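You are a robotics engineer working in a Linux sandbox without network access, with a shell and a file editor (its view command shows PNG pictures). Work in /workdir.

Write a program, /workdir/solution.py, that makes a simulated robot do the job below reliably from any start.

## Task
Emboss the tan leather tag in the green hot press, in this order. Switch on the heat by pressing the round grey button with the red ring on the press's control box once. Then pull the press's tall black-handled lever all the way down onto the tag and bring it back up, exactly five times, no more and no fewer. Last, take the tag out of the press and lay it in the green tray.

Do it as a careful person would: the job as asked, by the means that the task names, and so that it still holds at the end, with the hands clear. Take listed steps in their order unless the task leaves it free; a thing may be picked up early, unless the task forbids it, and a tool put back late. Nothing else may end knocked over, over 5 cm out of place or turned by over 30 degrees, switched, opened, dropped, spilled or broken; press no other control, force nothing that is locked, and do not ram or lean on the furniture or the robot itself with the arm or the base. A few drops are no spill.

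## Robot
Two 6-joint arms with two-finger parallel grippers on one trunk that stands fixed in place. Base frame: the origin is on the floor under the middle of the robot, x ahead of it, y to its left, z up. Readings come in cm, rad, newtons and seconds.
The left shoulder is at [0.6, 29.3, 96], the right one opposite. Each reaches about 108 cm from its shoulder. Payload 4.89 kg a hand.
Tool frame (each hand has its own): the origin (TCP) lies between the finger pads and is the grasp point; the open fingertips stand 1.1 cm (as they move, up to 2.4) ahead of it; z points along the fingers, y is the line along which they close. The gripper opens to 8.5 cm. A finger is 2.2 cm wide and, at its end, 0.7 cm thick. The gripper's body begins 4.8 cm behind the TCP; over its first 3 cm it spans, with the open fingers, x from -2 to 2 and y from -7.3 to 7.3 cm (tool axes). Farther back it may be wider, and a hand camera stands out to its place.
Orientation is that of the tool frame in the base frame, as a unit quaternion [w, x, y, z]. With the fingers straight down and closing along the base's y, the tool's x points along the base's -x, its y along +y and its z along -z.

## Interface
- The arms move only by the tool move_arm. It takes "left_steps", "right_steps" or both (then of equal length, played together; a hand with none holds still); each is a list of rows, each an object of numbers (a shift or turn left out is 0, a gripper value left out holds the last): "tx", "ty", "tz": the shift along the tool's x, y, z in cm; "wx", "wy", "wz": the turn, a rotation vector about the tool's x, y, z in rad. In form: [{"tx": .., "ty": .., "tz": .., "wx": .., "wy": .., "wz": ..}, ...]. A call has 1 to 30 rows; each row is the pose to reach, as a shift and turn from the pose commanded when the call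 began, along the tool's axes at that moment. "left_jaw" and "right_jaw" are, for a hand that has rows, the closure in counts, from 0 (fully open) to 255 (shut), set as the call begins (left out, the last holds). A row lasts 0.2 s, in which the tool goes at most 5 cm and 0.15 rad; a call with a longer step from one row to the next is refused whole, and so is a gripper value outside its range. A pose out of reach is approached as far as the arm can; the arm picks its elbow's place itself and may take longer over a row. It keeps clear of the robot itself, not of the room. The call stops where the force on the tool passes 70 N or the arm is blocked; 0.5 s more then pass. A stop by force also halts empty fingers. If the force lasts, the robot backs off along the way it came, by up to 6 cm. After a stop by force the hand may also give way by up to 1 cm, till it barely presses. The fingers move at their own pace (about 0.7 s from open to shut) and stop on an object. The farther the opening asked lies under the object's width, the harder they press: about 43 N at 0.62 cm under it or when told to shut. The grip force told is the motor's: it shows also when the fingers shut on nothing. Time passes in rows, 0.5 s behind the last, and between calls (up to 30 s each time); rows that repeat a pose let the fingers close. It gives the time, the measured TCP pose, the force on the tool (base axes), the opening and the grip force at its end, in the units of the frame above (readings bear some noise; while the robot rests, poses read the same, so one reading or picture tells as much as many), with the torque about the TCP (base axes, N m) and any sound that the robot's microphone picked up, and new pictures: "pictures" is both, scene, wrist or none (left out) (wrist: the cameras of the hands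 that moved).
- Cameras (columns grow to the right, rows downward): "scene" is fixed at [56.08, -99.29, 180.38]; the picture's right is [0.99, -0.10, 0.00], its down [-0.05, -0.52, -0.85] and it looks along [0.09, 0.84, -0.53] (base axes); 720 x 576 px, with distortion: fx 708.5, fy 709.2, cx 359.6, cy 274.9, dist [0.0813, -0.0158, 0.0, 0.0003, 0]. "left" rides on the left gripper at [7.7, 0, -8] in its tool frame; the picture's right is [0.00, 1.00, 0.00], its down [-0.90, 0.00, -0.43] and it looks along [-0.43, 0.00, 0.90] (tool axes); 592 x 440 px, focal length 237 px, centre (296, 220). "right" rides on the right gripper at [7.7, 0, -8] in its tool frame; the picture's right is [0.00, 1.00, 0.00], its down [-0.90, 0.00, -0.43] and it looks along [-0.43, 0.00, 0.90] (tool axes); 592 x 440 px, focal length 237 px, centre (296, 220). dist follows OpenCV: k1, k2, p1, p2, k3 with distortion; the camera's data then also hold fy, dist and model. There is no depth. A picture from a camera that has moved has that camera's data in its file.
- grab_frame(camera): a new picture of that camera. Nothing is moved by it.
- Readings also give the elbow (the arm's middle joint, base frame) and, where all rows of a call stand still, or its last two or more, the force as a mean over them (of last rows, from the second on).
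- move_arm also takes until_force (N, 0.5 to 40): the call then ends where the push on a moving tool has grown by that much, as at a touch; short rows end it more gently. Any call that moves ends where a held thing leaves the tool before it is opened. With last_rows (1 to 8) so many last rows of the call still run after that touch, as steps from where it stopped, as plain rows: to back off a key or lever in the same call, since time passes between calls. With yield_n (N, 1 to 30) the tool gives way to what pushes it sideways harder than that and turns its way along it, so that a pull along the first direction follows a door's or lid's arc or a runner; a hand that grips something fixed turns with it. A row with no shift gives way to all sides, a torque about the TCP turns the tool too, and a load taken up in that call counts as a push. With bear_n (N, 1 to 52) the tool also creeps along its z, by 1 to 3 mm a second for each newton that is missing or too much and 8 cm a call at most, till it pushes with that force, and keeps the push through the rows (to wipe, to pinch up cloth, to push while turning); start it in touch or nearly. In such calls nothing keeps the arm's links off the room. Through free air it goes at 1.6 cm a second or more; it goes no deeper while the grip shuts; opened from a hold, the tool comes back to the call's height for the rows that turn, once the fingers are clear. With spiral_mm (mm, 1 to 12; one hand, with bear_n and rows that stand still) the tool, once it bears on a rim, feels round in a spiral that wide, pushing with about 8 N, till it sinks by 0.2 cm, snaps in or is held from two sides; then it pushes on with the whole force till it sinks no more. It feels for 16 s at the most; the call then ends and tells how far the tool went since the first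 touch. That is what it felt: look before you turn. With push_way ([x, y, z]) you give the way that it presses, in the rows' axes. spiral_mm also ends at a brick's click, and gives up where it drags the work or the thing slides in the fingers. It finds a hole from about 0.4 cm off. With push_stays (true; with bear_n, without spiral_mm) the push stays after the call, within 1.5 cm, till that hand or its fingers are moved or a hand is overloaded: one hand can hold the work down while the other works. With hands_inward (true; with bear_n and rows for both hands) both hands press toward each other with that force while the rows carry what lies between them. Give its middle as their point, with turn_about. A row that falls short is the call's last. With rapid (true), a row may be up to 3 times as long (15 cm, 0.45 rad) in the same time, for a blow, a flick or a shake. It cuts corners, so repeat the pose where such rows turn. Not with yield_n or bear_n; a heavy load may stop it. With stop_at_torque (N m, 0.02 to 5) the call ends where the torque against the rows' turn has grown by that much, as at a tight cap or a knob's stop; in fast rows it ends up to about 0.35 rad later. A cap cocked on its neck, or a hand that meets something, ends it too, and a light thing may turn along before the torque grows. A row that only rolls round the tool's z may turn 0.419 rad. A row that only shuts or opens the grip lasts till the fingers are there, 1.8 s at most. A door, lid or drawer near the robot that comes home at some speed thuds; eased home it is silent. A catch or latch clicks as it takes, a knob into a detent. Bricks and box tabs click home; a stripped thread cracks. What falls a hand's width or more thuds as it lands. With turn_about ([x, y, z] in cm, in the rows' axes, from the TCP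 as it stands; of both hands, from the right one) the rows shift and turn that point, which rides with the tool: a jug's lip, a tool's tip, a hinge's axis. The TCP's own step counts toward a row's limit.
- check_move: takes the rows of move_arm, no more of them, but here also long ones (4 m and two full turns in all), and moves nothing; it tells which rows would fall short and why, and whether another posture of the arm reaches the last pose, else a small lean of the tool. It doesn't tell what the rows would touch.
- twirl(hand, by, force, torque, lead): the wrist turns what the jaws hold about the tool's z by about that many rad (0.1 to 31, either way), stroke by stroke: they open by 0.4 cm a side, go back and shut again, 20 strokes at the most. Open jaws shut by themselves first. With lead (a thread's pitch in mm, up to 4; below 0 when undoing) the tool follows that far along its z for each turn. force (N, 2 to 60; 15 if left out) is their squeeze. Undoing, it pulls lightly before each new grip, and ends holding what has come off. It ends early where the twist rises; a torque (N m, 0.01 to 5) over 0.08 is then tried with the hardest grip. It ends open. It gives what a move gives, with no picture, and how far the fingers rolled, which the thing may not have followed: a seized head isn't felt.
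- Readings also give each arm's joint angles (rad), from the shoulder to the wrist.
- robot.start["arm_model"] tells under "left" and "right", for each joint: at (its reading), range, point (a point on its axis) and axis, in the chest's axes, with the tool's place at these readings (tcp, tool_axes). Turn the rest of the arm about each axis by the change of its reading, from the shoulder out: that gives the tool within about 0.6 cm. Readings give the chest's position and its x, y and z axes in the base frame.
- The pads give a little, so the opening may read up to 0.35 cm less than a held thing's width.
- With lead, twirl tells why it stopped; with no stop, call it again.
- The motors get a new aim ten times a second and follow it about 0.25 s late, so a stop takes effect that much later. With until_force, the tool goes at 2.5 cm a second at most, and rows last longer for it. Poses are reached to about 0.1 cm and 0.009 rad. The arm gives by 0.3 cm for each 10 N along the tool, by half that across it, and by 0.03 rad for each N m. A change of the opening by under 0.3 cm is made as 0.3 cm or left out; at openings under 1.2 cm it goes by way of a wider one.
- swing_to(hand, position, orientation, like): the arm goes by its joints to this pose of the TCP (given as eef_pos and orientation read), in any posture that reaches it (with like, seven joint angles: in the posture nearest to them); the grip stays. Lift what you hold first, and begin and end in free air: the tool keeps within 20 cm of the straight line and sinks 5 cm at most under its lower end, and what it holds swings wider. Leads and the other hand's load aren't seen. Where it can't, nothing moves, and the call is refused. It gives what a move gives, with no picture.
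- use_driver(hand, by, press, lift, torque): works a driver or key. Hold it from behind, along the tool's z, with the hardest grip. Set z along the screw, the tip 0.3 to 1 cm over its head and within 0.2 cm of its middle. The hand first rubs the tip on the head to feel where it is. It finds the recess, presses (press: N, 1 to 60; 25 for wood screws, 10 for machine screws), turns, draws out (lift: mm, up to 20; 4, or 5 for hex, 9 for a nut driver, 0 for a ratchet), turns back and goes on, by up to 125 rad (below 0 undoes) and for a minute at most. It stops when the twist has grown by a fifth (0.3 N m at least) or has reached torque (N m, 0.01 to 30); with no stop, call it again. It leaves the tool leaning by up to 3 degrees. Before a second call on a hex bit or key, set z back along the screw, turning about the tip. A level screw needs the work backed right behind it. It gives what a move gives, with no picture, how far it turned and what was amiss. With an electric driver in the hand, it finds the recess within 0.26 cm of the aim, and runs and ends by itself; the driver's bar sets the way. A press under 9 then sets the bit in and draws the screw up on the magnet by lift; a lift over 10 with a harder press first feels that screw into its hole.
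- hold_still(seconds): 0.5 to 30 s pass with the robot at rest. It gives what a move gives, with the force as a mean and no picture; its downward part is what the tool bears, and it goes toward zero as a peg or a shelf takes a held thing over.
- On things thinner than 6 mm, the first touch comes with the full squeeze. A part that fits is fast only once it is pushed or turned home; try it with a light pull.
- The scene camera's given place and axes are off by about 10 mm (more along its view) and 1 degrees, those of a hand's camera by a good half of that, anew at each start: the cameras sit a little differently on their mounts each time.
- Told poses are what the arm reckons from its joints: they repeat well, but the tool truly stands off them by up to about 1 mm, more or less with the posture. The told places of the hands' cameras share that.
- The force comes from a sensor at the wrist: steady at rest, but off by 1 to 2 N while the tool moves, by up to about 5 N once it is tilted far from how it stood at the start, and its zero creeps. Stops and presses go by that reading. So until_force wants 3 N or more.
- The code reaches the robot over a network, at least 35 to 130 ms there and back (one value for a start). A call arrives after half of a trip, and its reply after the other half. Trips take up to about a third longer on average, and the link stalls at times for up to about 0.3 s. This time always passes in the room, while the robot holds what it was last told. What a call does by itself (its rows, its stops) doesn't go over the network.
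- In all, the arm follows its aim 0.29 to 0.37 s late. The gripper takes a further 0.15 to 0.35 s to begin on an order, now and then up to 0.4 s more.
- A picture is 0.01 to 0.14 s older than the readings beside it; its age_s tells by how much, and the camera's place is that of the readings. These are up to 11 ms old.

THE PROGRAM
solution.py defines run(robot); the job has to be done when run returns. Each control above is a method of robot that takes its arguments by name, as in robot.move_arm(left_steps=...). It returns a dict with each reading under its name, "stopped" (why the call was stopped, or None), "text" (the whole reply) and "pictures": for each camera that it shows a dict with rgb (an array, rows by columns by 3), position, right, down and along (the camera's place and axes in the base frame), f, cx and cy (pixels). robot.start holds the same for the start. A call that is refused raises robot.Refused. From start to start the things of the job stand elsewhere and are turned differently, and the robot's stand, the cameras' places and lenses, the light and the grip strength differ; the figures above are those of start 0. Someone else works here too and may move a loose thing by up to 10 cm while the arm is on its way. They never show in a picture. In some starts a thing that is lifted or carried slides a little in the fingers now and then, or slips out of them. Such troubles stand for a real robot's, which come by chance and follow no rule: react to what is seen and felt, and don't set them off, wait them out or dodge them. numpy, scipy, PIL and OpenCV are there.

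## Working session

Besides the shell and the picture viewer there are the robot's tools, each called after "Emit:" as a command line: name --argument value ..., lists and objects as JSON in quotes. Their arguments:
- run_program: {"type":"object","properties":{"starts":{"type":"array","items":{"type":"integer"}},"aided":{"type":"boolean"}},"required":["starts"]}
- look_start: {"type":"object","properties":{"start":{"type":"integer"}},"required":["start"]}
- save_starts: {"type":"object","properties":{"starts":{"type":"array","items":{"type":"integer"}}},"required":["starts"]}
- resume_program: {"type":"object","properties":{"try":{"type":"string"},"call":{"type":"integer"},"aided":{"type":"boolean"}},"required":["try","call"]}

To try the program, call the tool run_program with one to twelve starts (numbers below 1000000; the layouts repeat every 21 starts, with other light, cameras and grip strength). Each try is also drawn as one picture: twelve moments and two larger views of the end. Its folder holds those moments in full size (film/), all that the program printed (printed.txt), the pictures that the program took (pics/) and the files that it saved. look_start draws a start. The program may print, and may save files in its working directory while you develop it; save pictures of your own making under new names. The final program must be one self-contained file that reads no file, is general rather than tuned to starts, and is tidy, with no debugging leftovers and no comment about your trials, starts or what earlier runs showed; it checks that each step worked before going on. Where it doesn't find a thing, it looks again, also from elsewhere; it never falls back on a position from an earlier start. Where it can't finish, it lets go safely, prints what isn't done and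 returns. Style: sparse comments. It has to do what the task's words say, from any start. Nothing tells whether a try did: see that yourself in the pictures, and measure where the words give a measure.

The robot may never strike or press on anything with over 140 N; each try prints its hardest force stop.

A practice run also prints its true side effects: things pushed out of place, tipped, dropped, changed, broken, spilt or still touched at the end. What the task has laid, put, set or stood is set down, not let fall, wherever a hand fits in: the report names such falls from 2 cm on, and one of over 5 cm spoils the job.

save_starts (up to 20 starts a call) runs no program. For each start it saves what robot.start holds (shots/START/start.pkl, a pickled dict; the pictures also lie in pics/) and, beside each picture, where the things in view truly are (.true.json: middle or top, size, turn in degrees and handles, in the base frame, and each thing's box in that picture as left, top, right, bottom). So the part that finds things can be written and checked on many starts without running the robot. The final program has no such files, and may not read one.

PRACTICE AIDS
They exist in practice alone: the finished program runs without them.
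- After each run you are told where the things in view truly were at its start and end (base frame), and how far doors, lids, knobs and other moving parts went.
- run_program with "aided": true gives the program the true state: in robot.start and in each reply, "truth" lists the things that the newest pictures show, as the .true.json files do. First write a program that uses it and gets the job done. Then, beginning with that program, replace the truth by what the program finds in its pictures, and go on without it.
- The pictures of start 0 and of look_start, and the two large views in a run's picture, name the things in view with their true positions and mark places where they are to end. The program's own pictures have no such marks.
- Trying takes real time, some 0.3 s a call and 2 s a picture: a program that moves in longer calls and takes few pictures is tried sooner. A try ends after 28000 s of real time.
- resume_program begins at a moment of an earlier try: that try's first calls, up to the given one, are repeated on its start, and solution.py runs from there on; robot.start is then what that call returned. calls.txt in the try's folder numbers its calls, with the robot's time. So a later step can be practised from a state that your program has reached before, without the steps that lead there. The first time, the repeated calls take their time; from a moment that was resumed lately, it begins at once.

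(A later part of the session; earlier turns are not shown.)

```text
 right p [ 71.04 -21.53  83.16] z [ 0.868  0.006 -0.496] x [ 0.496 -0.001  0.868] q [ 0.15  0.59  1.76  0.25 -1.7   0.08] F [0.  0.1 1.3] w 8.52 t 16.1
 left p [59.9   5.05 93.04] z [ 0.903 -0.42  -0.087] x [ 0.081 -0.031  0.996] q [ 0.37  0.38  2.08  0.8  -1.5   0.  ] F [ 2.1 -2.5  0.1] w 8.52 t 20.7
 left p [68.95  5.95 89.18] z [ 0.604 -0.673 -0.427] x [0.661 0.123 0.74 ] q [ 0.13  0.6   1.6   0.07 -0.94  0.26] F [ 1.  -1.7 -0.1] w 8.52 t 22.6
 left p [66.07 -4.97 87.05] z [ 0.874 -0.121 -0.47 ] x [ 0.301 -0.625  0.721] q [ 0.62  0.74  1.37  0.   -1.99 -0.38] F [ 2.  -2.3 -0.6] w 8.52 t 25.3
 left p [72.01 -4.01 82.06] z [ 0.849 -0.276 -0.45 ] x [ 0.428 -0.136  0.893] q [ 0.49  0.83  1.36  0.15 -1.73  0.08] F [ 2.1 -1.7 -0.7] w 8.52 t 26.9
[{'name': 'heat switch of the press', 'centre': [83.0, -21.5, 79.0], 'handles': [[82.9, -21.5, 79.0]], 'moves': 'slides', 'axis': [1.0, 0.0, 0.0], 'now': -0.0, 'shut_open': [0.0, 0.2]}, {'name': 'press lever', 'centre': [88.8, -2.0, 116.6], 'handles': [[91.3, -2.0, 127.4]], 'moves': 'turns', 'axis': [0.0, -1.0, 0.0], 'pivot': [86.0, -2.0, 104.5], 'now': -0.0, 'shut_open': [0.0, 90.0]}, {'name': 'tan leather tag', 'centre': [78.8, -3.6, 78.3], 'size': [7.6, 4.4, 0.3], 'yaw': -102.0, 'tilt': 0, 'foot_top_z': [78.1, 78.4]}, {'name': 'tray for finished tags', 'top': [76.2, 15.8, 74.8], 'size': [16.4, 16.4], 'yaw': 171.0}, {'name': 'tray for finished tags', 'centre': [76.2, 15.8, 75.7], 'size': [18.0, 18.0, 2.5], 'yaw': 171.0, 'tilt': 0, 'foot_top_z': [74.5, 77.0]}, {'name': 'heated die', 'centre': [82.0, -7.0, 91.3], 'moves': 'slides', 'axis': [0.0, 0.0, -1.0], 'now': -0.0, 'shut_open': [0.0, 6.9]}, {'name': 'temperature dial of the press', 'centre': [81.9, -31.5, 79.3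], 'handles': [[81.6, -31.5, 79.3]], 'moves': 'turns', 'axis': [1.0, 0.0, 0.0], 'pivot': [83.0, -31.5, 79.3], 'now': 0.0, 'shut_open': [0.0, 270.0]}, {'name': 'tray of blank tags', 'centre': [82.6, -52.0, 75.7], 'size': [20.0, 20.0, 2.5], 'yaw': 0.0, 'tilt': 0, 'foot_top_z': [74.5, 77.0]}]

start 18: the program ran to its end; ended at 34 s after 16 calls; force stops 0; side effects: none; picture: runs/006_start18/film.png
truly, at the start (base frame, cm): press lever middle [88.8, -7.0, 116.6], turned to -0.0 degrees (shut 0.0, open 90.0); tan leather tag middle [85.4, -11.3, 78.3], turned -69.0 degrees; tray for finished tags top [103.4, 23.2, 74.8], turned 150.0 degrees
truly, at the end (base frame, cm): heat switch of the press middle [83.0, -26.5, 79.0], slid to -0.0 (shut 0.0, open 0.2); press lever middle [88.8, -7.0, 116.6], turned to -0.0 degrees (shut 0.0, open 90.0); tan leather tag middle [85.4, -11.3, 78.3], turned -69.0 degrees; tray for finished tags top [103.4, 23.2, 74.8], turned 150.0 degrees; tray for finished tags middle [103.4, 23.2, 75.7], turned 150.0 degrees; temperature dial of the press middle [81.9, -36.5, 79.3], turned to 0.0 degrees (shut 0.0, open 270.0); heated die middle [82.0, -12.0, 91.3], slid to -0.0 (shut 0.0, open 6.9); glue scale tare button middle [102.5, 68.4, 77.9], slid to -0.0 (shut 0.0, open 0.2)
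truly, parts that move: press lever turns from 0 (shut) to 90 (open) degrees: -0 at the start, -0 to -0 on the way, -0 at the end; heated die slides from 0 (shut) to 69 (open) mm: -0 at the start, -0 to -0 on the way, -0 at the end; temperature dial of the press turns from 0 (shut) to 270 (open) degrees: 0 at the start, 0 to 0 on the way, 0 at the end; heat switch of the press slides from 0 (shut) to 2 (open) mm: -0 at the start, -0 to -0 on the way, -0 at the end; glue scale tare button slides from 0 (shut) to 2 (open) mm: -0 at the start, -0 to -0 on the way, -0 at the end
 [ 0.998 -0.004 -0.057] x [0.057 0.001 0.998] q [ 0.32  0.35  2.2   0.92 -1.9   0.02] F [ 2.   2.7 -2.5] w 8.51 t 9.7
 right p [ 67.   -26.94  91.16] z [ 0.724  0.508 -0.467] x [ 0.642 -0.248  0.725] q [-0.25  0.42  1.83 -0.   -0.84  0.11] F [ 2.8  2.  -0.5] w 8.51 t 12.1
 right p [ 68.03 -26.01  89.05] z [ 0.841  0.004 -0.542] x [0.441 0.576 0.689] q [ 0.06  0.42  1.82  0.09 -1.62 -0.58] F [ 0.3  1.5 -0.9] w 8.51 t 14.6
 right p [ 71.06 -26.47  83.03] z [ 0.864 -0.003 -0.504] x [ 0.504 -0.005  0.864] q [ 0.05  0.56  1.81  0.27 -1.61  0.03] F [ 0.8  2.  -1.4] w 8.51 t 16.6
 left p [59.93 -0.02 93.04] z [ 0.903 -0.421 -0.089] x [ 0.079 -0.041  0.996] q [ 0.48  0.44  1.98  0.76 -1.62  0.  ] F [ 2.5  1.6 -0.3] w 8.51 t 21.1
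 left p [69.01  1.11 89.12] z [ 0.605 -0.673 -0.425] x [0.661 0.126 0.74 ] q [ 0.22  0.64  1.53  0.08 -1.02  0.32] F [ 0.  -0.1  0.2] w 8.51 t 23.2
 left p [ 66.01 -10.06  87.13] z [ 0.874 -0.124 -0.47 ] x [ 0.303 -0.617  0.727] q [ 0.68  0.83  1.21 -0.09 -2.05 -0.33] F [ 1.9 -0.3  0.3] w 8.51 t 26.0
 left p [72.11 -9.01 82.07] z [ 0.85  -0.278 -0.448] x [ 0.425 -0.142  0.894] q [ 0.56  0.9   1.22  0.08 -1.79  0.11] F [ 1.2 -1.1  0.6] w 8.51 t 27.7
[{'name': 'heat switch of the press', 'centre': [83.0, -26.5, 79.0], 'handles': [[82.9, -26.5, 79.0]], 'moves': 'slides', 'axis': [1.0, 0.0, 0.0], 'now': -0.0, 'shut_open': [0.0, 0.2]}, {'name': 'press lever', 'centre': [88.8, -7.0, 116.6], 'handles': [[91.3, -7.0, 127.4]], 'moves': 'turns', 'axis': [0.0, -1.0, 0.0], 'pivot': [86.0, -7.0, 104.5], 'now': -0.0, 'shut_open': [0.0, 90.0]}, {'name': 'tan leather tag', 'centre': [85.4, -11.3, 78.3], 'size': [7.6, 4.4, 0.3], 'yaw': -69.0, 'tilt': 0, 'foot_top_z': [78.1, 78.4]}, {'name': 'tray for finished tags', 'top': [103.4, 23.2, 74.8], 'size': [16.4, 16.4], 'yaw': 150.0}, {'name': 'tray for finished tags', 'centre': [103.4, 23.2, 75.7], 'size': [18.0, 18.0, 2.5], 'yaw': 150.0, 'tilt': 0, 'foot_top_z': [74.5, 77.0]}, {'name': 'temperature dial of the press', 'centre': [81.9, -36.5, 79.3], 'handles': [[81.6, -36.5, 79.3]], 'moves': 'turns', 'axis': [1.0, 0.0, 0.0], 'pivot': [83.0, -36.5, 79.3], 'now': 0.0, 'shut_open': [0.0, 270.0]}, {'name': 'heated die', 'centre': [82.0, -12.0, 91.3], 'moves': 'slides', 'axis': [0.0, 0.0, -1.0], 'now': -0.0, 'shut_open': [0.0, 6.9]}, {'name': 'glue scale tare button', 'centre': [102.5, 68.4, 77.9], 'handles': [[102.5, 68.4, 78.1]], 'moves': 'slides', 'axis': [0.0, 0.0, -1.0], 'now': -0.0, 'shut_open': [0.0, 0.2]}]

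start 20: the program ran to its end; ended at 33 s after 16 calls; force stops 0; side effects: none; picture: runs/006_start20/film.png
truly, at the start (base frame, cm): heat switch of the press middle [83.0, -26.5, 79.0], slid to -0.0 (shut 0.0, open 0.2); press lever middle [88.8, -7.0, 116.6], turned to -0.0 degrees (shut 0.0, open 90.0); tan leather tag middle [84.6, -9.2, 78.3], turned 2.0 degrees; tray for finished tags top [81.3, 13.1, 74.8], turned -105.0 degrees
truly, at the end (base frame, cm): heat switch of the press middle [83.0, -26.5, 79.0], slid to -0.0 (shut 0.0, open 0.2); press lever middle [88.8, -7.0, 116.6], turned to -0.0 degrees (shut 0.0, open 90.0); tan leather tag middle [84.6, -9.2, 78.3], turned 2.0 degrees; tray for finished tags top [81.3, 13.1, 74.8], turned -105.0 degrees; tray for finished tags middle [81.3, 13.1, 75.7], turned -105.0 degrees; heated die middle [82.0, -12.0, 91.3], slid to -0.0 (shut 0.0, open 6.9); temperature dial of the press middle [81.9, -36.5, 79.3], turned to 0.0 degrees (shut 0.0, open 270.0); tray of blank tags middle [73.0, -64.7, 75.7], turned 0.0 degrees
truly, parts that move: heat switch of the press slides from 0 (shut) to 2 (open) mm: -0 at the start, -0 to -0 on the way, -0 at the end; press lever turns from 0 (shut) to 90 (open) degrees: -0 at the start, -0 to -0 on the way, -0 at the end; heated die slides from 0 (shut) to 69 (open) mm: -0 at the start, -0 to -0 on the way, -0 at the end; temperature dial of the press turns from 0 (shut) to 270 (open) degrees: 0 at the start, 0 to 0 on the way, 0 at the end
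6] w 8.53 t 7.5
 right p [ 59.99 -17.95  92.24] z [ 0.999  0.    -0.051] x [ 0.051 -0.003  0.999] q [ 0.32  0.35  2.2   0.92 -1.89  0.02] F [-2.8  0.  -2.2] w 8.53 t 9.8
 right p [ 67.01 -27.    91.08] z [ 0.724  0.503 -0.472] x [ 0.646 -0.255  0.72 ] q [-0.25  0.42  1.83 -0.   -0.84  0.12] F [-0.6 -0.5 -1. ] w 8.53 t 12.2
 right p [ 67.96 -26.01  89.04] z [ 0.838  0.004 -0.546] x [0.445 0.575 0.687] q [ 0.06  0.42  1.82  0.09 -1.62 -0.58] F [-1.9  0.1 -1.4] w 8.53 t 14.8
 right p [ 71.14 -26.51  83.09] z [ 0.868 -0.003 -0.496] x [0.496 0.002 0.868] q [ 0.05  0.56  1.82  0.28 -1.62  0.02] F [-2.5 -0.4 -1.3] w 8.53 t 16.8
 left p [59.95  0.04 93.03] z [ 0.903 -0.42  -0.092] x [ 0.082 -0.04   0.996] q [ 0.48  0.44  1.98  0.75 -1.61  0.  ] F [-2.4 -1.6  2.3] w 8.53 t 21.4
 left p [69.04  0.96 89.11] z [ 0.606 -0.673 -0.423] x [0.659 0.127 0.742] q [ 0.22  0.64  1.53  0.08 -1.02  0.32] F [-1.9  0.1  1.8] w 8.53 t 23.4
 left p [65.97 -9.93 87.13] z [ 0.875 -0.123 -0.469] x [ 0.3   -0.621  0.724] q [ 0.68  0.83  1.21 -0.08 -2.05 -0.33] F [-1.6 -0.2  1.1] w 8.53 t 26.2
 left p [72.05 -9.08 82.1 ] z [ 0.847 -0.276 -0.454] x [ 0.432 -0.141  0.891] q [ 0.56  0.9   1.22  0.06 -1.79  0.11] F [-1.6  0.   1.1] w 8.53 t 28.0
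[{'name': 'heat switch of the press', 'centre': [83.0, -26.5, 79.0], 'handles': [[82.9, -26.5, 79.0]], 'moves': 'slides', 'axis': [1.0, 0.0, 0.0], 'now': -0.0, 'shut_open': [0.0, 0.2]}, {'name': 'press lever', 'centre': [88.8, -7.0, 116.6], 'handles': [[91.3, -7.0, 127.4]], 'moves': 'turns', 'axis': [0.0, -1.0, 0.0], 'pivot': [86.0, -7.0, 104.5], 'now': -0.0, 'shut_open': [0.0, 90.0]}, {'name': 'tan leather tag', 'centre': [84.6, -9.2, 78.3], 'size': [7.6, 4.4, 0.3], 'yaw': 2.0, 'tilt': 0, 'foot_top_z': [78.1, 78.4]}, {'name': 'tray for finished tags', 'top': [81.3, 13.1, 74.8], 'size': [16.4, 16.4], 'yaw': -105.0}, {'name': 'tray for finished tags', 'centre': [81.3, 13.1, 75.7], 'size': [18.0, 18.0, 2.5], 'yaw': -105.0, 'tilt': 0, 'foot_top_z': [74.5, 77.0]}, {'name': 'heated die', 'centre': [82.0, -12.0, 91.3], 'moves': 'slides', 'axis': [0.0, 0.0, -1.0], 'now': -0.0, 'shut_open': [0.0, 6.9]}, {'name': 'temperature dial of the press', 'centre': [81.9, -36.5, 79.3], 'handles': [[81.6, -36.5, 79.3]], 'moves': 'turns', 'axis': [1.0, 0.0, 0.0], 'pivot': [83.0, -36.5, 79.3], 'now': 0.0, 'shut_open': [0.0, 270.0]}, {'name': 'tray of blank tags', 'centre': [73.0, -64.7, 75.7], 'size': [20.0, 20.0, 2.5], 'yaw': 0.0, 'tilt': 0, 'foot_top_z': [74.5, 77.0]}]

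start 38: the program ran to its end; ended at 43 s after 19 calls; force stops 0; side effects: none; picture: runs/006_start38/film.png
truly, at the start (base frame, cm): heat switch of the press middle [83.0, -16.5, 79.0], slid to -0.0 (shut 0.0, open 0.2); press lever middle [88.8, 3.0, 116.6], turned to -0.0 degrees (shut 0.0, open 90.0); tan leather tag middle [84.7, -3.4, 78.3], turned -129.0 degrees; tray for finished tags top [68.9, 23.7, 74.8], turned -28.0 degrees
truly, at the end (base frame, cm): heat switch of the press middle [83.0, -16.5, 79.0], slid to -0.0 (shut 0.0, open 0.2); press lever middle [88.8, 3.0, 116.6], turned to -0.0 degrees (shut 0.0, open 90.0); tan leather tag middle [84.7, -3.4, 78.3], turned -129.0 degrees; tray for finished tags top [68.9, 23.7, 74.8], turned -28.0 degrees; tray for finished tags middle [68.9, 23.7, 75.7], turned -28.0 degrees; heated die middle [82.0, -2.0, 91.3], slid to -0.0 (shut 0.0, open 6.9); temperature dial of the press middle [81.9, -26.5, 79.3], turned to 0.0 degrees (shut 0.0, open 270.0); tray of blank tags middle [73.0, -55.0, 75.7], turned 0.0 degrees
truly, parts that move: heat switch of the press slides from 0 (shut) to 2 (open) mm: -0 at the start, -0 to -0 on the way, -0 at the end; press lever turns from 0 (shut) to 90 (open) degrees: -0 at the start, -0 to -0 on the way, -0 at the end; heated die slides from 0 (shut) to 69 (open) mm: -0 at the start, -0 to -0 on the way, -0 at the end; temperature dial of the press turns from 0 (shut) to 270 (open) degrees: 0 at the start, 0 to 0 on the way, 0 at the end
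.1 -2.4] w 8.52 t 7.6
 right p [59.99 -8.07 92.07] z [ 0.998 -0.001 -0.057] x [ 0.057 -0.004  0.998] q [ 0.55  0.47  2.    0.83 -2.12  0.04] F [-0.9  3.8  1. ] w 8.52 t 9.9
 right p [ 66.98 -16.99  91.16] z [ 0.724  0.504 -0.471] x [ 0.644 -0.248  0.724] q [-0.01  0.43  1.8   0.07 -1.03  0.28] F [-0.7  0.7  1. ] w 8.52 t 12.3
 right p [ 68.07 -16.01  89.13] z [ 0.839 -0.    -0.545] x [0.446 0.575 0.686] q [ 0.28  0.51  1.67  0.02 -1.8  -0.46] F [0.2 1.8 0.4] w 8.52 t 14.9
 right p [ 70.97 -16.47  83.06] z [ 0.867 -0.003 -0.498] x [ 0.498 -0.001  0.867] q [ 0.26  0.64  1.68  0.2  -1.8   0.13] F [-0.3  2.8  0.6] w 8.52 t 16.9
 left p [59.95 10.   93.18] z [ 0.902 -0.423 -0.083] x [ 0.075 -0.035  0.997] q [ 0.24  0.32  2.17  0.84 -1.38 -0.02] F [-2.3 -2.2 -2.6] w 8.52 t 21.4
 left p [69.03 11.02 89.07] z [ 0.604 -0.674 -0.424] x [0.661 0.127 0.74 ] q [ 0.03  0.58  1.65  0.06 -0.85  0.19] F [-3.5 -2.6 -2.3] w 8.52 t 23.6
 left p [65.98 -0.02 87.02] z [ 0.873 -0.125 -0.471] x [ 0.3   -0.624  0.722] q [ 0.54  0.66  1.51  0.08 -1.92 -0.42] F [-0.8 -1.5 -1.1] w 8.52 t 26.4
 left p [72.02  0.98 82.12] z [ 0.847 -0.274 -0.456] x [ 0.434 -0.141  0.89 ] q [ 0.41  0.77  1.48  0.2  -1.66  0.04] F [-1.6 -3.1 -2.2] w 8.52 t 28.2
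[{'name': 'heat switch of the press', 'centre': [83.0, -16.5, 79.0], 'handles': [[82.9, -16.5, 79.0]], 'moves': 'slides', 'axis': [1.0, 0.0, 0.0], 'now': -0.0, 'shut_open': [0.0, 0.2]}, {'name': 'press lever', 'centre': [88.8, 3.0, 116.6], 'handles': [[91.3, 3.0, 127.4]], 'moves': 'turns', 'axis': [0.0, -1.0, 0.0], 'pivot': [86.0, 3.0, 104.5], 'now': -0.0, 'shut_open': [0.0, 90.0]}, {'name': 'tan leather tag', 'centre': [84.7, -3.4, 78.3], 'size': [7.6, 4.4, 0.3], 'yaw': -129.0, 'tilt': 0, 'foot_top_z': [78.1, 78.4]}, {'name': 'tray for finished tags', 'top': [68.9, 23.7, 74.8], 'size': [16.4, 16.4], 'yaw': -28.0}, {'name': 'tray for finished tags', 'centre': [68.9, 23.7, 75.7], 'size': [18.0, 18.0, 2.5], 'yaw': -28.0, 'tilt': 0, 'foot_top_z': [74.5, 77.0]}, {'name': 'heated die', 'centre': [82.0, -2.0, 91.3], 'moves': 'slides', 'axis': [0.0, 0.0, -1.0], 'now': -0.0, 'shut_open': [0.0, 6.9]}, {'name': 'temperature dial of the press', 'centre': [81.9, -26.5, 79.3], 'handles': [[81.6, -26.5, 79.3]], 'moves': 'turns', 'axis': [1.0, 0.0, 0.0], 'pivot': [83.0, -26.5, 79.3], 'now': 0.0, 'shut_open': [0.0, 270.0]}, {'name': 'tray of blank tags', 'centre': [73.0, -55.0, 75.7], 'size': [20.0, 20.0, 2.5], 'yaw': 0.0, 'tilt': 0, 'foot_top_z': [74.5, 77.0]}]
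```

```bash
cd /workdir; ls; ls dev runs; cat dev/lib.py dev/plan.py dev/vis.py
```

```text
dev
pics
runs
shots
solution.py
start0
dev:
a.png
b.png
crop.png
crop.py
e1.py
e2.py
e3.py
e4.py
fit.py
k1.py
k2.py
k3.py
k4.py
lib.py
m1.py
m2.py
m3.py
m4.py
m_left0.png
m_left1.png
m_right0.png
m_right1.png
m_scene0.png
m_scene1.png
mont.py
plan.py
pr.sh
tab.py
vis.py
x003.npy

runs:
003_start1
004_start1
005_start1
006_start0
006_start11
006_start12
006_start13
006_start18
006_start20
006_start3
006_start38
006_start4
006_start7
006_start8
006_start9
import numpy as np, cv2
from scipy.spatial.transform import Rotation as Rot, Slerp

def unit(v):
    v=np.asarray(v,float); return v/np.linalg.norm(v)
def rotv(v): return Rot.from_rotvec(v).as_matrix()
def frame(z,x):
    z=unit(z); x=unit(np.asarray(x,float)-z*np.dot(x,z)); return np.column_stack([x,np.cross(z,x),z])
def aim(az,pitch,roll=0):
    """tool z at azimuth az, pitch below horizontal (deg); roll 0 = camera above"""
    a,p=np.radians([az,pitch])
    z=np.array([np.cos(a)*np.cos(p),np.sin(a)*np.cos(p),-np.sin(p)])
    x=np.array([np.cos(a)*np.sin(p),np.sin(a)*np.sin(p),np.cos(p)])
    return frame(z,x)@rotv([0,0,np.radians(roll)])
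def q2R(q): return Rot.from_quat([q[1],q[2],q[3],q[0]]).as_matrix()
def R2q(R):
    q=Rot.from_matrix(R).as_quat(); return [float(q[3]),float(q[0]),float(q[1]),float(q[2])]

class Kin:
    def __init__(s,start,side):
        m=start['arm_model'][side]
        C=np.array(start['chest axes']).T; o=np.array(start['chest position'])
        s.idx=[i for i,a in enumerate(m['axis']) if np.linalg.norm(a)>0.5]
        s.at=np.array(m['at'])[s.idx]; s.rng=np.array(m['range'])[s.idx]
        s.pt=np.array(m['point'])[s.idx]@C.T+o
        s.ax=np.array([unit(C@np.array(m['axis'][i])) for i in s.idx])
        s.tcp=C@np.array(m['tcp'])+o; s.R=Rot.from_matrix(C@np.array(m['tool_axes']).T).as_matrix()
    def fk(s,q):
        R=np.eye(3);t=np.zeros(3);P=[];A=[]
        for i in range(6):
            P.append(R@s.pt[i]+t);A.append(R@s.ax[i])
            r=cv2.Rodrigues(s.ax[i]*(q[i]-s.at[i]))[0]
            t=t+R@(s.pt[i]-r@s.pt[i]);R=R@r
        return R@s.tcp+t,R@s.R,np.array(P),np.array(A)
    def ik(s,p,R,q,it=40):
        q=np.array(q,float)
        for k in range(it):
            p1,R1,P,A=s.fk(q)
            e=np.r_[p-p1,30*cv2.Rodrigues(R@R1.T)[0].ravel()]
            J=np.vstack([np.cross(A,p1-P).T,30*A.T])
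            if np.linalg.norm(e)<0.02: return q,np.linalg.svd(J)[1][-1]
            d=J.T@np.linalg.solve(J@J.T+0.5*np.eye(6),e)
            q+=d*min(1,0.4/np.abs(d).max())
        return None,0
    def margin(s,q): return np.minimum(q-s.rng[:,0],s.rng[:,1]-q).min()

def interp(p0,R0,p1,R1,dl=4.0,da=0.12):
    w=Rot.from_matrix(R0.T@R1).as_rotvec()
    n=int(max(1,np.ceil(np.linalg.norm(p1-p0)/dl),np.ceil(np.linalg.norm(w)/da)))
    return [(p0+(p1-p0)*k/n,R0@rotv(w*k/n)) for k in range(1,n+1)]

class Arm:
    def __init__(s,robot,side):
        s.robot=robot;s.side=side;s.kin=Kin(robot.start,side) if 'arm_model' in robot.start else None;s.take(robot.start)
    def take(s,r):
        s.r=r;s.p=np.array(r[s.side+'_eef_pos']);s.R=q2R(r[s.side+'_orientation'])
        s.q=np.array(r[s.side+'_joint angles'])[[0,1,3,4,5,6]];s.F=np.array(r[s.side+'_contact_force']);s.w=r[s.side+'_gripper_width'];return r
    def play(s,poses,jaw=None,**kw):
        for i in range(0,len(poses),30):
            rows=[]
            for p,R in poses[i:i+30]:
                t=s.R.T@(p-s.p);w=Rot.from_matrix(s.R.T@R).as_rotvec()
                rows.append(dict(zip(('tx','ty','tz','wx','wy','wz'),map(float,np.r_[t,w]))))
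            a={s.side+'_steps':rows}
            if jaw is not None:a[s.side+'_jaw']=jaw
            r=s.take(s.robot.move_arm(**a,**kw))
            if r['stopped']: print('STOP',r['stopped']);break
        return r
    def go(s,p,R=None,dl=4.0,da=0.12,**kw):
        R=s.R if R is None else R
        return s.play(interp(s.p,s.R,np.asarray(p,float),R,dl,da),**kw)
    def jgo(s,q,**kw):
        n=1
        while True:
            ps=[s.kin.fk(s.q+(q-s.q)*k/n)[:2] for k in range(n+1)]
            if all(np.linalg.norm(a[0]-b[0])<4 and np.linalg.norm(cv2.Rodrigues(a[1].T@b[1])[0])<0.12 for a,b in zip(ps,ps[1:])):break
            n+=1
        for i in range(1,n+1,20):
            r=s.play(ps[i:i+20],**kw)
            if r['stopped']:break
        return r
    def show(s,t=''):
        print(t,s.side,'p',s.p.round(2),'z',s.R[:,2].round(3),'x',s.R[:,0].round(3),'q',s.q.round(2),'F',s.F,'w',s.w,'t',s.r['time_s'])
np.set_printoptions(suppress=True,linewidth=200)
def swing(A,p,R,seed):
    q,sv=A.kin.ik(np.array(p,float),R,seed,100)
    like=[float(v) for v in np.insert(q,2,0)]
    try:
        r=A.take(A.robot.swing_to(hand=A.side,position=[float(v) for v in p],orientation=R2q(R),like=like))
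    except A.robot.Refused as e:
        print('refused',e)
    A.show()
def tr(r,name):
    for t in r.get('truth',[]):
        if name in t['name']: return t
def brief(r):
    print('   |',' | '.join(l[:150] for l in r['text'].split('\n') if not l.startswith(('left','right','chest','time_s','truth','stopped'))));return
    print('   |',' | '.join(l for l in r['text'].split('\n') if not l.startswith(('left_','right_','chest','time_s','truth'))), {k:v for k,v in r.items() if not k.startswith(('left_','right_','chest','time_s','truth','text','pictures'))})
BOXES=np.array([[-8,21.5,-10.5,10.5,-3.6,-0.4],[-3.5,3.5,-4.25,4.25,6.9,12.4],[-1.5,2,-1.5,1.5,12,22],[-3.6,12,-3.6,6.6,21.5,31.5],[12,20,-3.7,3.7,-0.4,30.5],[1,19,-28.5,-11,-3.6,8.9],[-1.7,1,-26.5,-22.5,-0.8,3.2],[-7.2,-5.6,8.6,10.2,-1,0.2],[-7.2,-5.6,-10.2,-8.6,-1,0.2],[-6.5,6.5,-6.5,6.5,-1,0]])
def tipz(w): return 1.1+0.94*(np.sqrt(5.715**2-(w/2-0.49)**2)-4.304)
def hand_balls(w):
    t=tipz(w);B=[]
    for s in(-1,1):
        for x in(-1,1):
            for k in np.linspace(0,1,5):
                B.append((1.5*x,s*((w/2+1.2)*(1-k)+6.6*k),(t-4.2)*(1-k)-7.0*k,0.6))
                B.append((1.5*x,s*((w/2+1.0)*(1-k)+1.5*k),(t-4.2)*(1-k)-8*k,0.6))
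            B+= [(1.5*x,s*6.7,-4.2-(t-1.1)*2,0.6),(1.5*x,s*6.2,-9,0.6),(1.5*x,s*1.2,-5.3,0.6)]
        for z in(-8.3,-10.1,-12):
            B.append((-5.5,s*2.1,z,0.1));B.append((-5.5,0,z,0.1))
        B.append((8.4,s*0.9,-9.9,2.4))
    for z in np.arange(-11.5,-28.1,-2.75):B.append((0,0,z,4.2))
    B.append((5,0,-11.5,1))
    return np.array(B)
def boxdist(P,b):
    d=np.maximum(b[None,:,0::2]-P[:,None],P[:,None]-b[None,:,1::2])
    return (np.linalg.norm(np.maximum(d,0),axis=2)+np.minimum(d.max(2),0))
def clear(k,q,p,R,w,o,boxes=BOXES):
    H=hand_balls(w);P=k.fk(q)[2]
    C=np.vstack([H[:,:3]@R.T+p,P[3],P[4],(P[3]+P[4])/2,(P[4]+p-24.2*R[:,2])/2]);r=np.r_[H[:,3],6,6,5,5]
    D=boxdist(C-o,boxes)-r[:,None]
    i,j=np.unravel_index(D.argmin(),D.shape)
    return D.min(),j
def grasp(c,yaw,az,pitch,across,back,w):
    R=aim(az,pitch);d=np.array([np.cos(np.radians(yaw)),np.sin(np.radians(yaw)),0])
    pt=np.array(c)-back*d
    return pt-R@[-1.1,0,tipz(w)],R
import json,numpy as np,cv2
from PIL import Image
def load(path):
    d=json.load(open(path+'.json'));d={k:(np.array(v) if isinstance(v,list) else v) for k,v in d.items()}
    d['rgb']=np.array(Image.open(path+'.png').convert('RGB'));return d
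def proj(c,P):
    v=np.asarray(P,float)-c['position'];z=v@c['along']
    x,y=(v@c['right'])/z,(v@c['down'])/z
    if 'dist' in c:
        k=c['dist'];r2=x*x+y*y;s=1+k[0]*r2+k[1]*r2*r2
        x,y=x*s+2*k[2]*x*y+k[3]*(r2+2*x*x),y*s+k[2]*(r2+2*y*y)+2*k[3]*x*y
    return np.stack([c['cx']+c['f']*x,c['cy']+c.get('fy',c['f'])*y],-1)
def ray(c,uv):
    uv=np.asarray(uv,float)
    return c['along']+((uv[...,0]-c['cx'])/c['f'])[...,None]*c['right']+((uv[...,1]-c['cy'])/c['f'])[...,None]*c['down']
def hit(c,uv,axis,val):
    d=ray(c,uv);return c['position']+d*((val-c['position'][axis])/d[...,axis])[...,None]
def ortho(c,o,a,b,na,nb,s):
    A,B=np.meshgrid(np.arange(int(na*s))/s,np.arange(int(nb*s))/s)
    P=np.array(o,float)+A[...,None]*np.array(a,float)+B[...,None]*np.array(b,float)
    uv=proj(c,P).astype(np.float32)
    return cv2.remap(c['rgb'],uv[...,0],uv[...,1],cv2.INTER_CUBIC)
def grid(im,s,a0,da,b0,db,step=2):
    im=im.copy();h,w=im.shape[:2];o=im.copy()
    for i in range(0,int(w/s)+1,step):
        cv2.line(o,(int(i*s),0),(int(i*s),h),(0,255,255),1)
    for i in range(0,int(h/s)+1,step):
        cv2.line(o,(0,int(i*s)),(w,int(i*s)),(0,255,255),1)
    im=cv2.addWeighted(im,0.7,o,0.3,0)
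    for i in range(0,int(w/s)+1,step): cv2.putText(im,f'{a0+da*i:g}',(int(i*s)+1,12),0,0.4,(255,0,255),1)
    for i in range(0,int(h/s)+1,step): cv2.putText(im,f'{b0+db*i:g}',(1,int(i*s)-2),0,0.4,(255,0,255),1)
    return im
```

```bash
cd /workdir; cat dev/fit.py; cat dev/e4.py; cat dev/mont.py dev/pr.sh
```

```text
import sys;sys.path.insert(0,'dev')
from vis import *
from lib import rotv
from scipy.optimize import least_squares
from scipy.ndimage import map_coordinates,gaussian_filter
M0=dict(pad=[-6.5,6.5,-6.5,6.5,-0.3],label=[-3.6,-2.6,2.6,24.3,28.3],ring=[1.0,-14.5,0.9,1.5],disp=[1.05,-23.3,-16.6,4.6,7.0])
CH=np.array([[1,-1,0],[1,0,-1],[-1,0,0]],float)
def model(M,eye):
    P=[];N=[];C=[];F=[]
    t=np.linspace(0.12,0.88,9)
    x0,x1,y0,y1,zb=M['pad']
    def edge(a,b,n,ch,f):
        a=np.array(a,float);b=np.array(b,float)
        for s in t:P.append(a+(b-a)*s);N.append((n,(b-a)/np.linalg.norm(b-a)));C.append(ch);F.append(f)
    for a,b,n in(((x0,y0),(x0,y1),(-1,0,0)),((x1,y0),(x1,y1),(1,0,0)),((x0,y0),(x1,y0),(0,-1,0)),((x0,y1),(x1,y1),(0,1,0))):
        z=zb if (eye-np.r_[a,0])@n>0 else 0
        edge(np.r_[a,z],np.r_[b,z],n,0,0)
    for k,ch,f in(('label',1,1),('disp',2,2)):
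        x,y0,y1,z0,z1=M[k]
        for a,b,n in(((y0,z0),(y0,z1),(0,-1,0)),((y1,z0),(y1,z1),(0,1,0)),((y0,z0),(y1,z0),(0,0,-1)),((y0,z1),(y1,z1),(0,0,1))):
            edge(np.r_[x,a],np.r_[x,b],n,ch,f)
    x,y,z,r=M['ring']
    for a in np.arange(20)*np.pi/10:
        n=np.array([0,np.cos(a),np.sin(a)]);P.append(np.array([x,y,z])+r*n);N.append((n,(0,-n[2],n[1])));C.append(0);F.append(3)
    N=np.array(N,float)
    return np.array(P),N[:,0],N[:,1],np.array(C),np.array(F)
def mounted(c,m):
    B=np.column_stack([c['right'],c['down'],c['along']]);B2=B@rotv(m[3:])
    return dict(c,position=c['position']+B@m[:3],right=B2[:,0],down=B2[:,1],along=B2[:,2])
def world(pose,P): return P@rotv([0,0,pose[3]]).T+pose[:3]
def measure(c,pose,M,wcm,wpx):
    eye=rotv([0,0,-pose[3]])@(c['position']-pose[:3])
    P,N,T,C,F=model(M,eye)
    uv=proj(c,world(pose,P));t=proj(c,world(pose,P+0.05*T))-uv;n=np.c_[t[:,1],-t[:,0]];n/=np.linalg.norm(n,axis=1)[:,None]
    d=(proj(c,world(pose,P+0.05*N))-uv);sg=(d*n).sum(1);n*=np.sign(sg)[:,None]
    depth=(world(pose,P)-c['position'])@c['along']
    w=wcm*c['f']/np.maximum(depth,5)+wpx
    s=np.arange(-40,40.1,0.25)
    out=[]
    im=gaussian_filter(c['rgb'].astype(np.float32),(0.7,0.7,0));H,W=im.shape[:2]
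    chs=[im@k for k in CH]
    for i in range(len(P)):
        if depth[i]<5 or not(3<uv[i,0]<W-3 and 3<uv[i,1]<H-3) or abs(sg[i])/0.05<1.5:continue
        q=uv[i]+s[:,None]*n[i]
        v=map_coordinates(chs[C[i]],[q[:,1],q[:,0]],order=1,mode='nearest')
        g=np.zeros_like(v);g[4:-4]=v[:-8]-v[8:]
        g=np.where(np.abs(s)<=w[i],g,-1);k=g.argmax()
        if g[k]<12 or abs(s[k])>w[i]-0.3:continue
        lo=k;hi=k
        while g[lo-1]>0.6*g[k]:lo-=1
        while g[hi+1]>0.6*g[k]:hi+=1
        ww=g[lo:hi+1]-0.6*g[k]
        out.append((i,*(uv[i]+(s[lo:hi+1]@ww/ww.sum())*n[i]),*n[i]))
    return eye,np.array(out).reshape(-1,5)
def pack(M): return np.concatenate([M[k] for k in M0])
def unpack(v):
    o={};i=0
    for k in M0:o[k]=v[i:i+len(M0[k])];i+=len(M0[k])
    return o
if __name__=='__main__':
    np.set_printoptions(suppress=True,linewidth=200,precision=3)
    P='runs/003_start1/pics/'
    names=['005_left','007_left','008_left','009_left','010_left','011_left','012_left','013_left','014_left','006_right','016_right','017_right','018_right','019_right']
    V=[(load(P+n),int('right' in n)) for n in names]
    pose=np.array([82,-7,78.1,0]);x=np.r_[np.zeros(12),pack(M0),0,0,0];x0=x.copy()
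    def cam(x,c,h):
        c=mounted(c,x[6*h:6*h+6]);c['cx']=c['cx']+x[-1];c['cy']=c['cy']+x[-1];return c
    for wcm,wpx in((1.2,3),(0.8,2),(0.4,2),(0.2,1.5),(0.1,1.5)):
        obs=[measure(cam(x,c,h),pose,unpack(x[12:]),wcm,wpx) for c,h in V]
        def res(x):
            M=unpack(x[12:]);r=[]
            for (c,h),(eye,o) in zip(V,obs):
                Pm=model(M,eye)[0][o[:,0].astype(int)]
                r.append(((proj(cam(x,c,h),world(pose,Pm))-o[:,1:3])*o[:,3:]).sum(1))
            return np.concatenate(r+[(x-x0)*0.3])
        s=least_squares(res,x,loss='cauchy',f_scale=0.7,max_nfev=15);x=s.x
        print(wcm,np.median(np.abs(s.fun)),len(s.fun),x[:6],x[6:12],x[-1],unpack(x[12:]))
    np.save('dev/x003.npy',x)
def run(robot):
    L=Arm(robot,'left');A=Arm(robot,'right')
    o=np.array(tr(robot.start,'lever')['pivot'])+[-4,-5,-26.4]
    swing(A,o+[-30,-22,32],aim(20,15),[0.1,0.3,1.6,0.2,-1.6,0]);robot.grab_frame(camera='right')
    swing(L,o+[-30,28,32],aim(-30,20),[0.1,0.3,1.6,0.2,-1.6,0]);robot.grab_frame(camera='left')
    for p,R in[([-22,-6,14],aim(0,3)),([-15,-15,13],aim(35,28,35)),([-14,-14,11],aim(0,33,-35)),([-11,-14.5,5],aim(0,30))]:
        A.go(o+p,R,pictures='wrist');A.show()
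    A.go(o+[-30,-30,25],aim(10,20))
    for p,R in[([-22,12,15],aim(-25,5)),([-13,13,11],aim(-48,25,-35)),([-16,2,9],aim(-8,28,35)),([-10,3,4],aim(-18,27))]:
        L.go(o+p,R,pictures='wrist');L.show()
    if abs(o[1]+2)<1:
        L.go(o+[-16,3,5.5],aim(-10,0,90),jaw=255,pictures='wrist');L.go(o+[-12,14,5.5],aim(-55,0,90),pictures='wrist');L.go(o+[-16,14,10],aim(-30,20),jaw=0)
    tray=np.array([x for x in robot.start['truth'] if 'top' in x][0]['top'])
    L.go(o+[-16,16,12],aim(-15,30))
    L.go(tray+[-14,2,14],aim(-10,30),pictures='wrist')
    L.go(tray+[-6,1,6],aim(-10,30),jaw=125,pictures='wrist')
    print(L.r['truth'])
import sys
from PIL import Image, ImageDraw
out=sys.argv[1];cols=int(sys.argv[2]);sc=float(sys.argv[3]);fs=sys.argv[4:]
ims=[Image.open(f).convert('RGB') for f in fs]
w=int(max(i.width for i in ims)*sc);h=int(max(i.height for i in ims)*sc)
W=Image.new('RGB',(w*cols,h*((len(ims)+cols-1)//cols)))
for i,(f,im) in enumerate(zip(fs,ims)):
    im=im.resize((int(im.width*sc),int(im.height*sc)),Image.BICUBIC);ImageDraw.Draw(im).text((3,3),'/'.join(f.split('/')[-3::2]),fill=(255,255,0))
    W.paste(im,((i%cols)*w,(i//cols)*h))
W.save(out)
sed -E "s/right joints allow a turn about the tool's z of: \[[^]]*\]//; s/, \"(right|left) joints allow a turn about the tool's z of\": \[[^]]*\]//; s/\{'stopped': None\}//; s/\{'name': 'press lever'.*'now': ([-0-9.]*), 'shut_open': \[0.0, 90.0\]\}$/   lever \1/; s/ z \[.* F / F /" $1 | grep -v '^ *| *$'
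```

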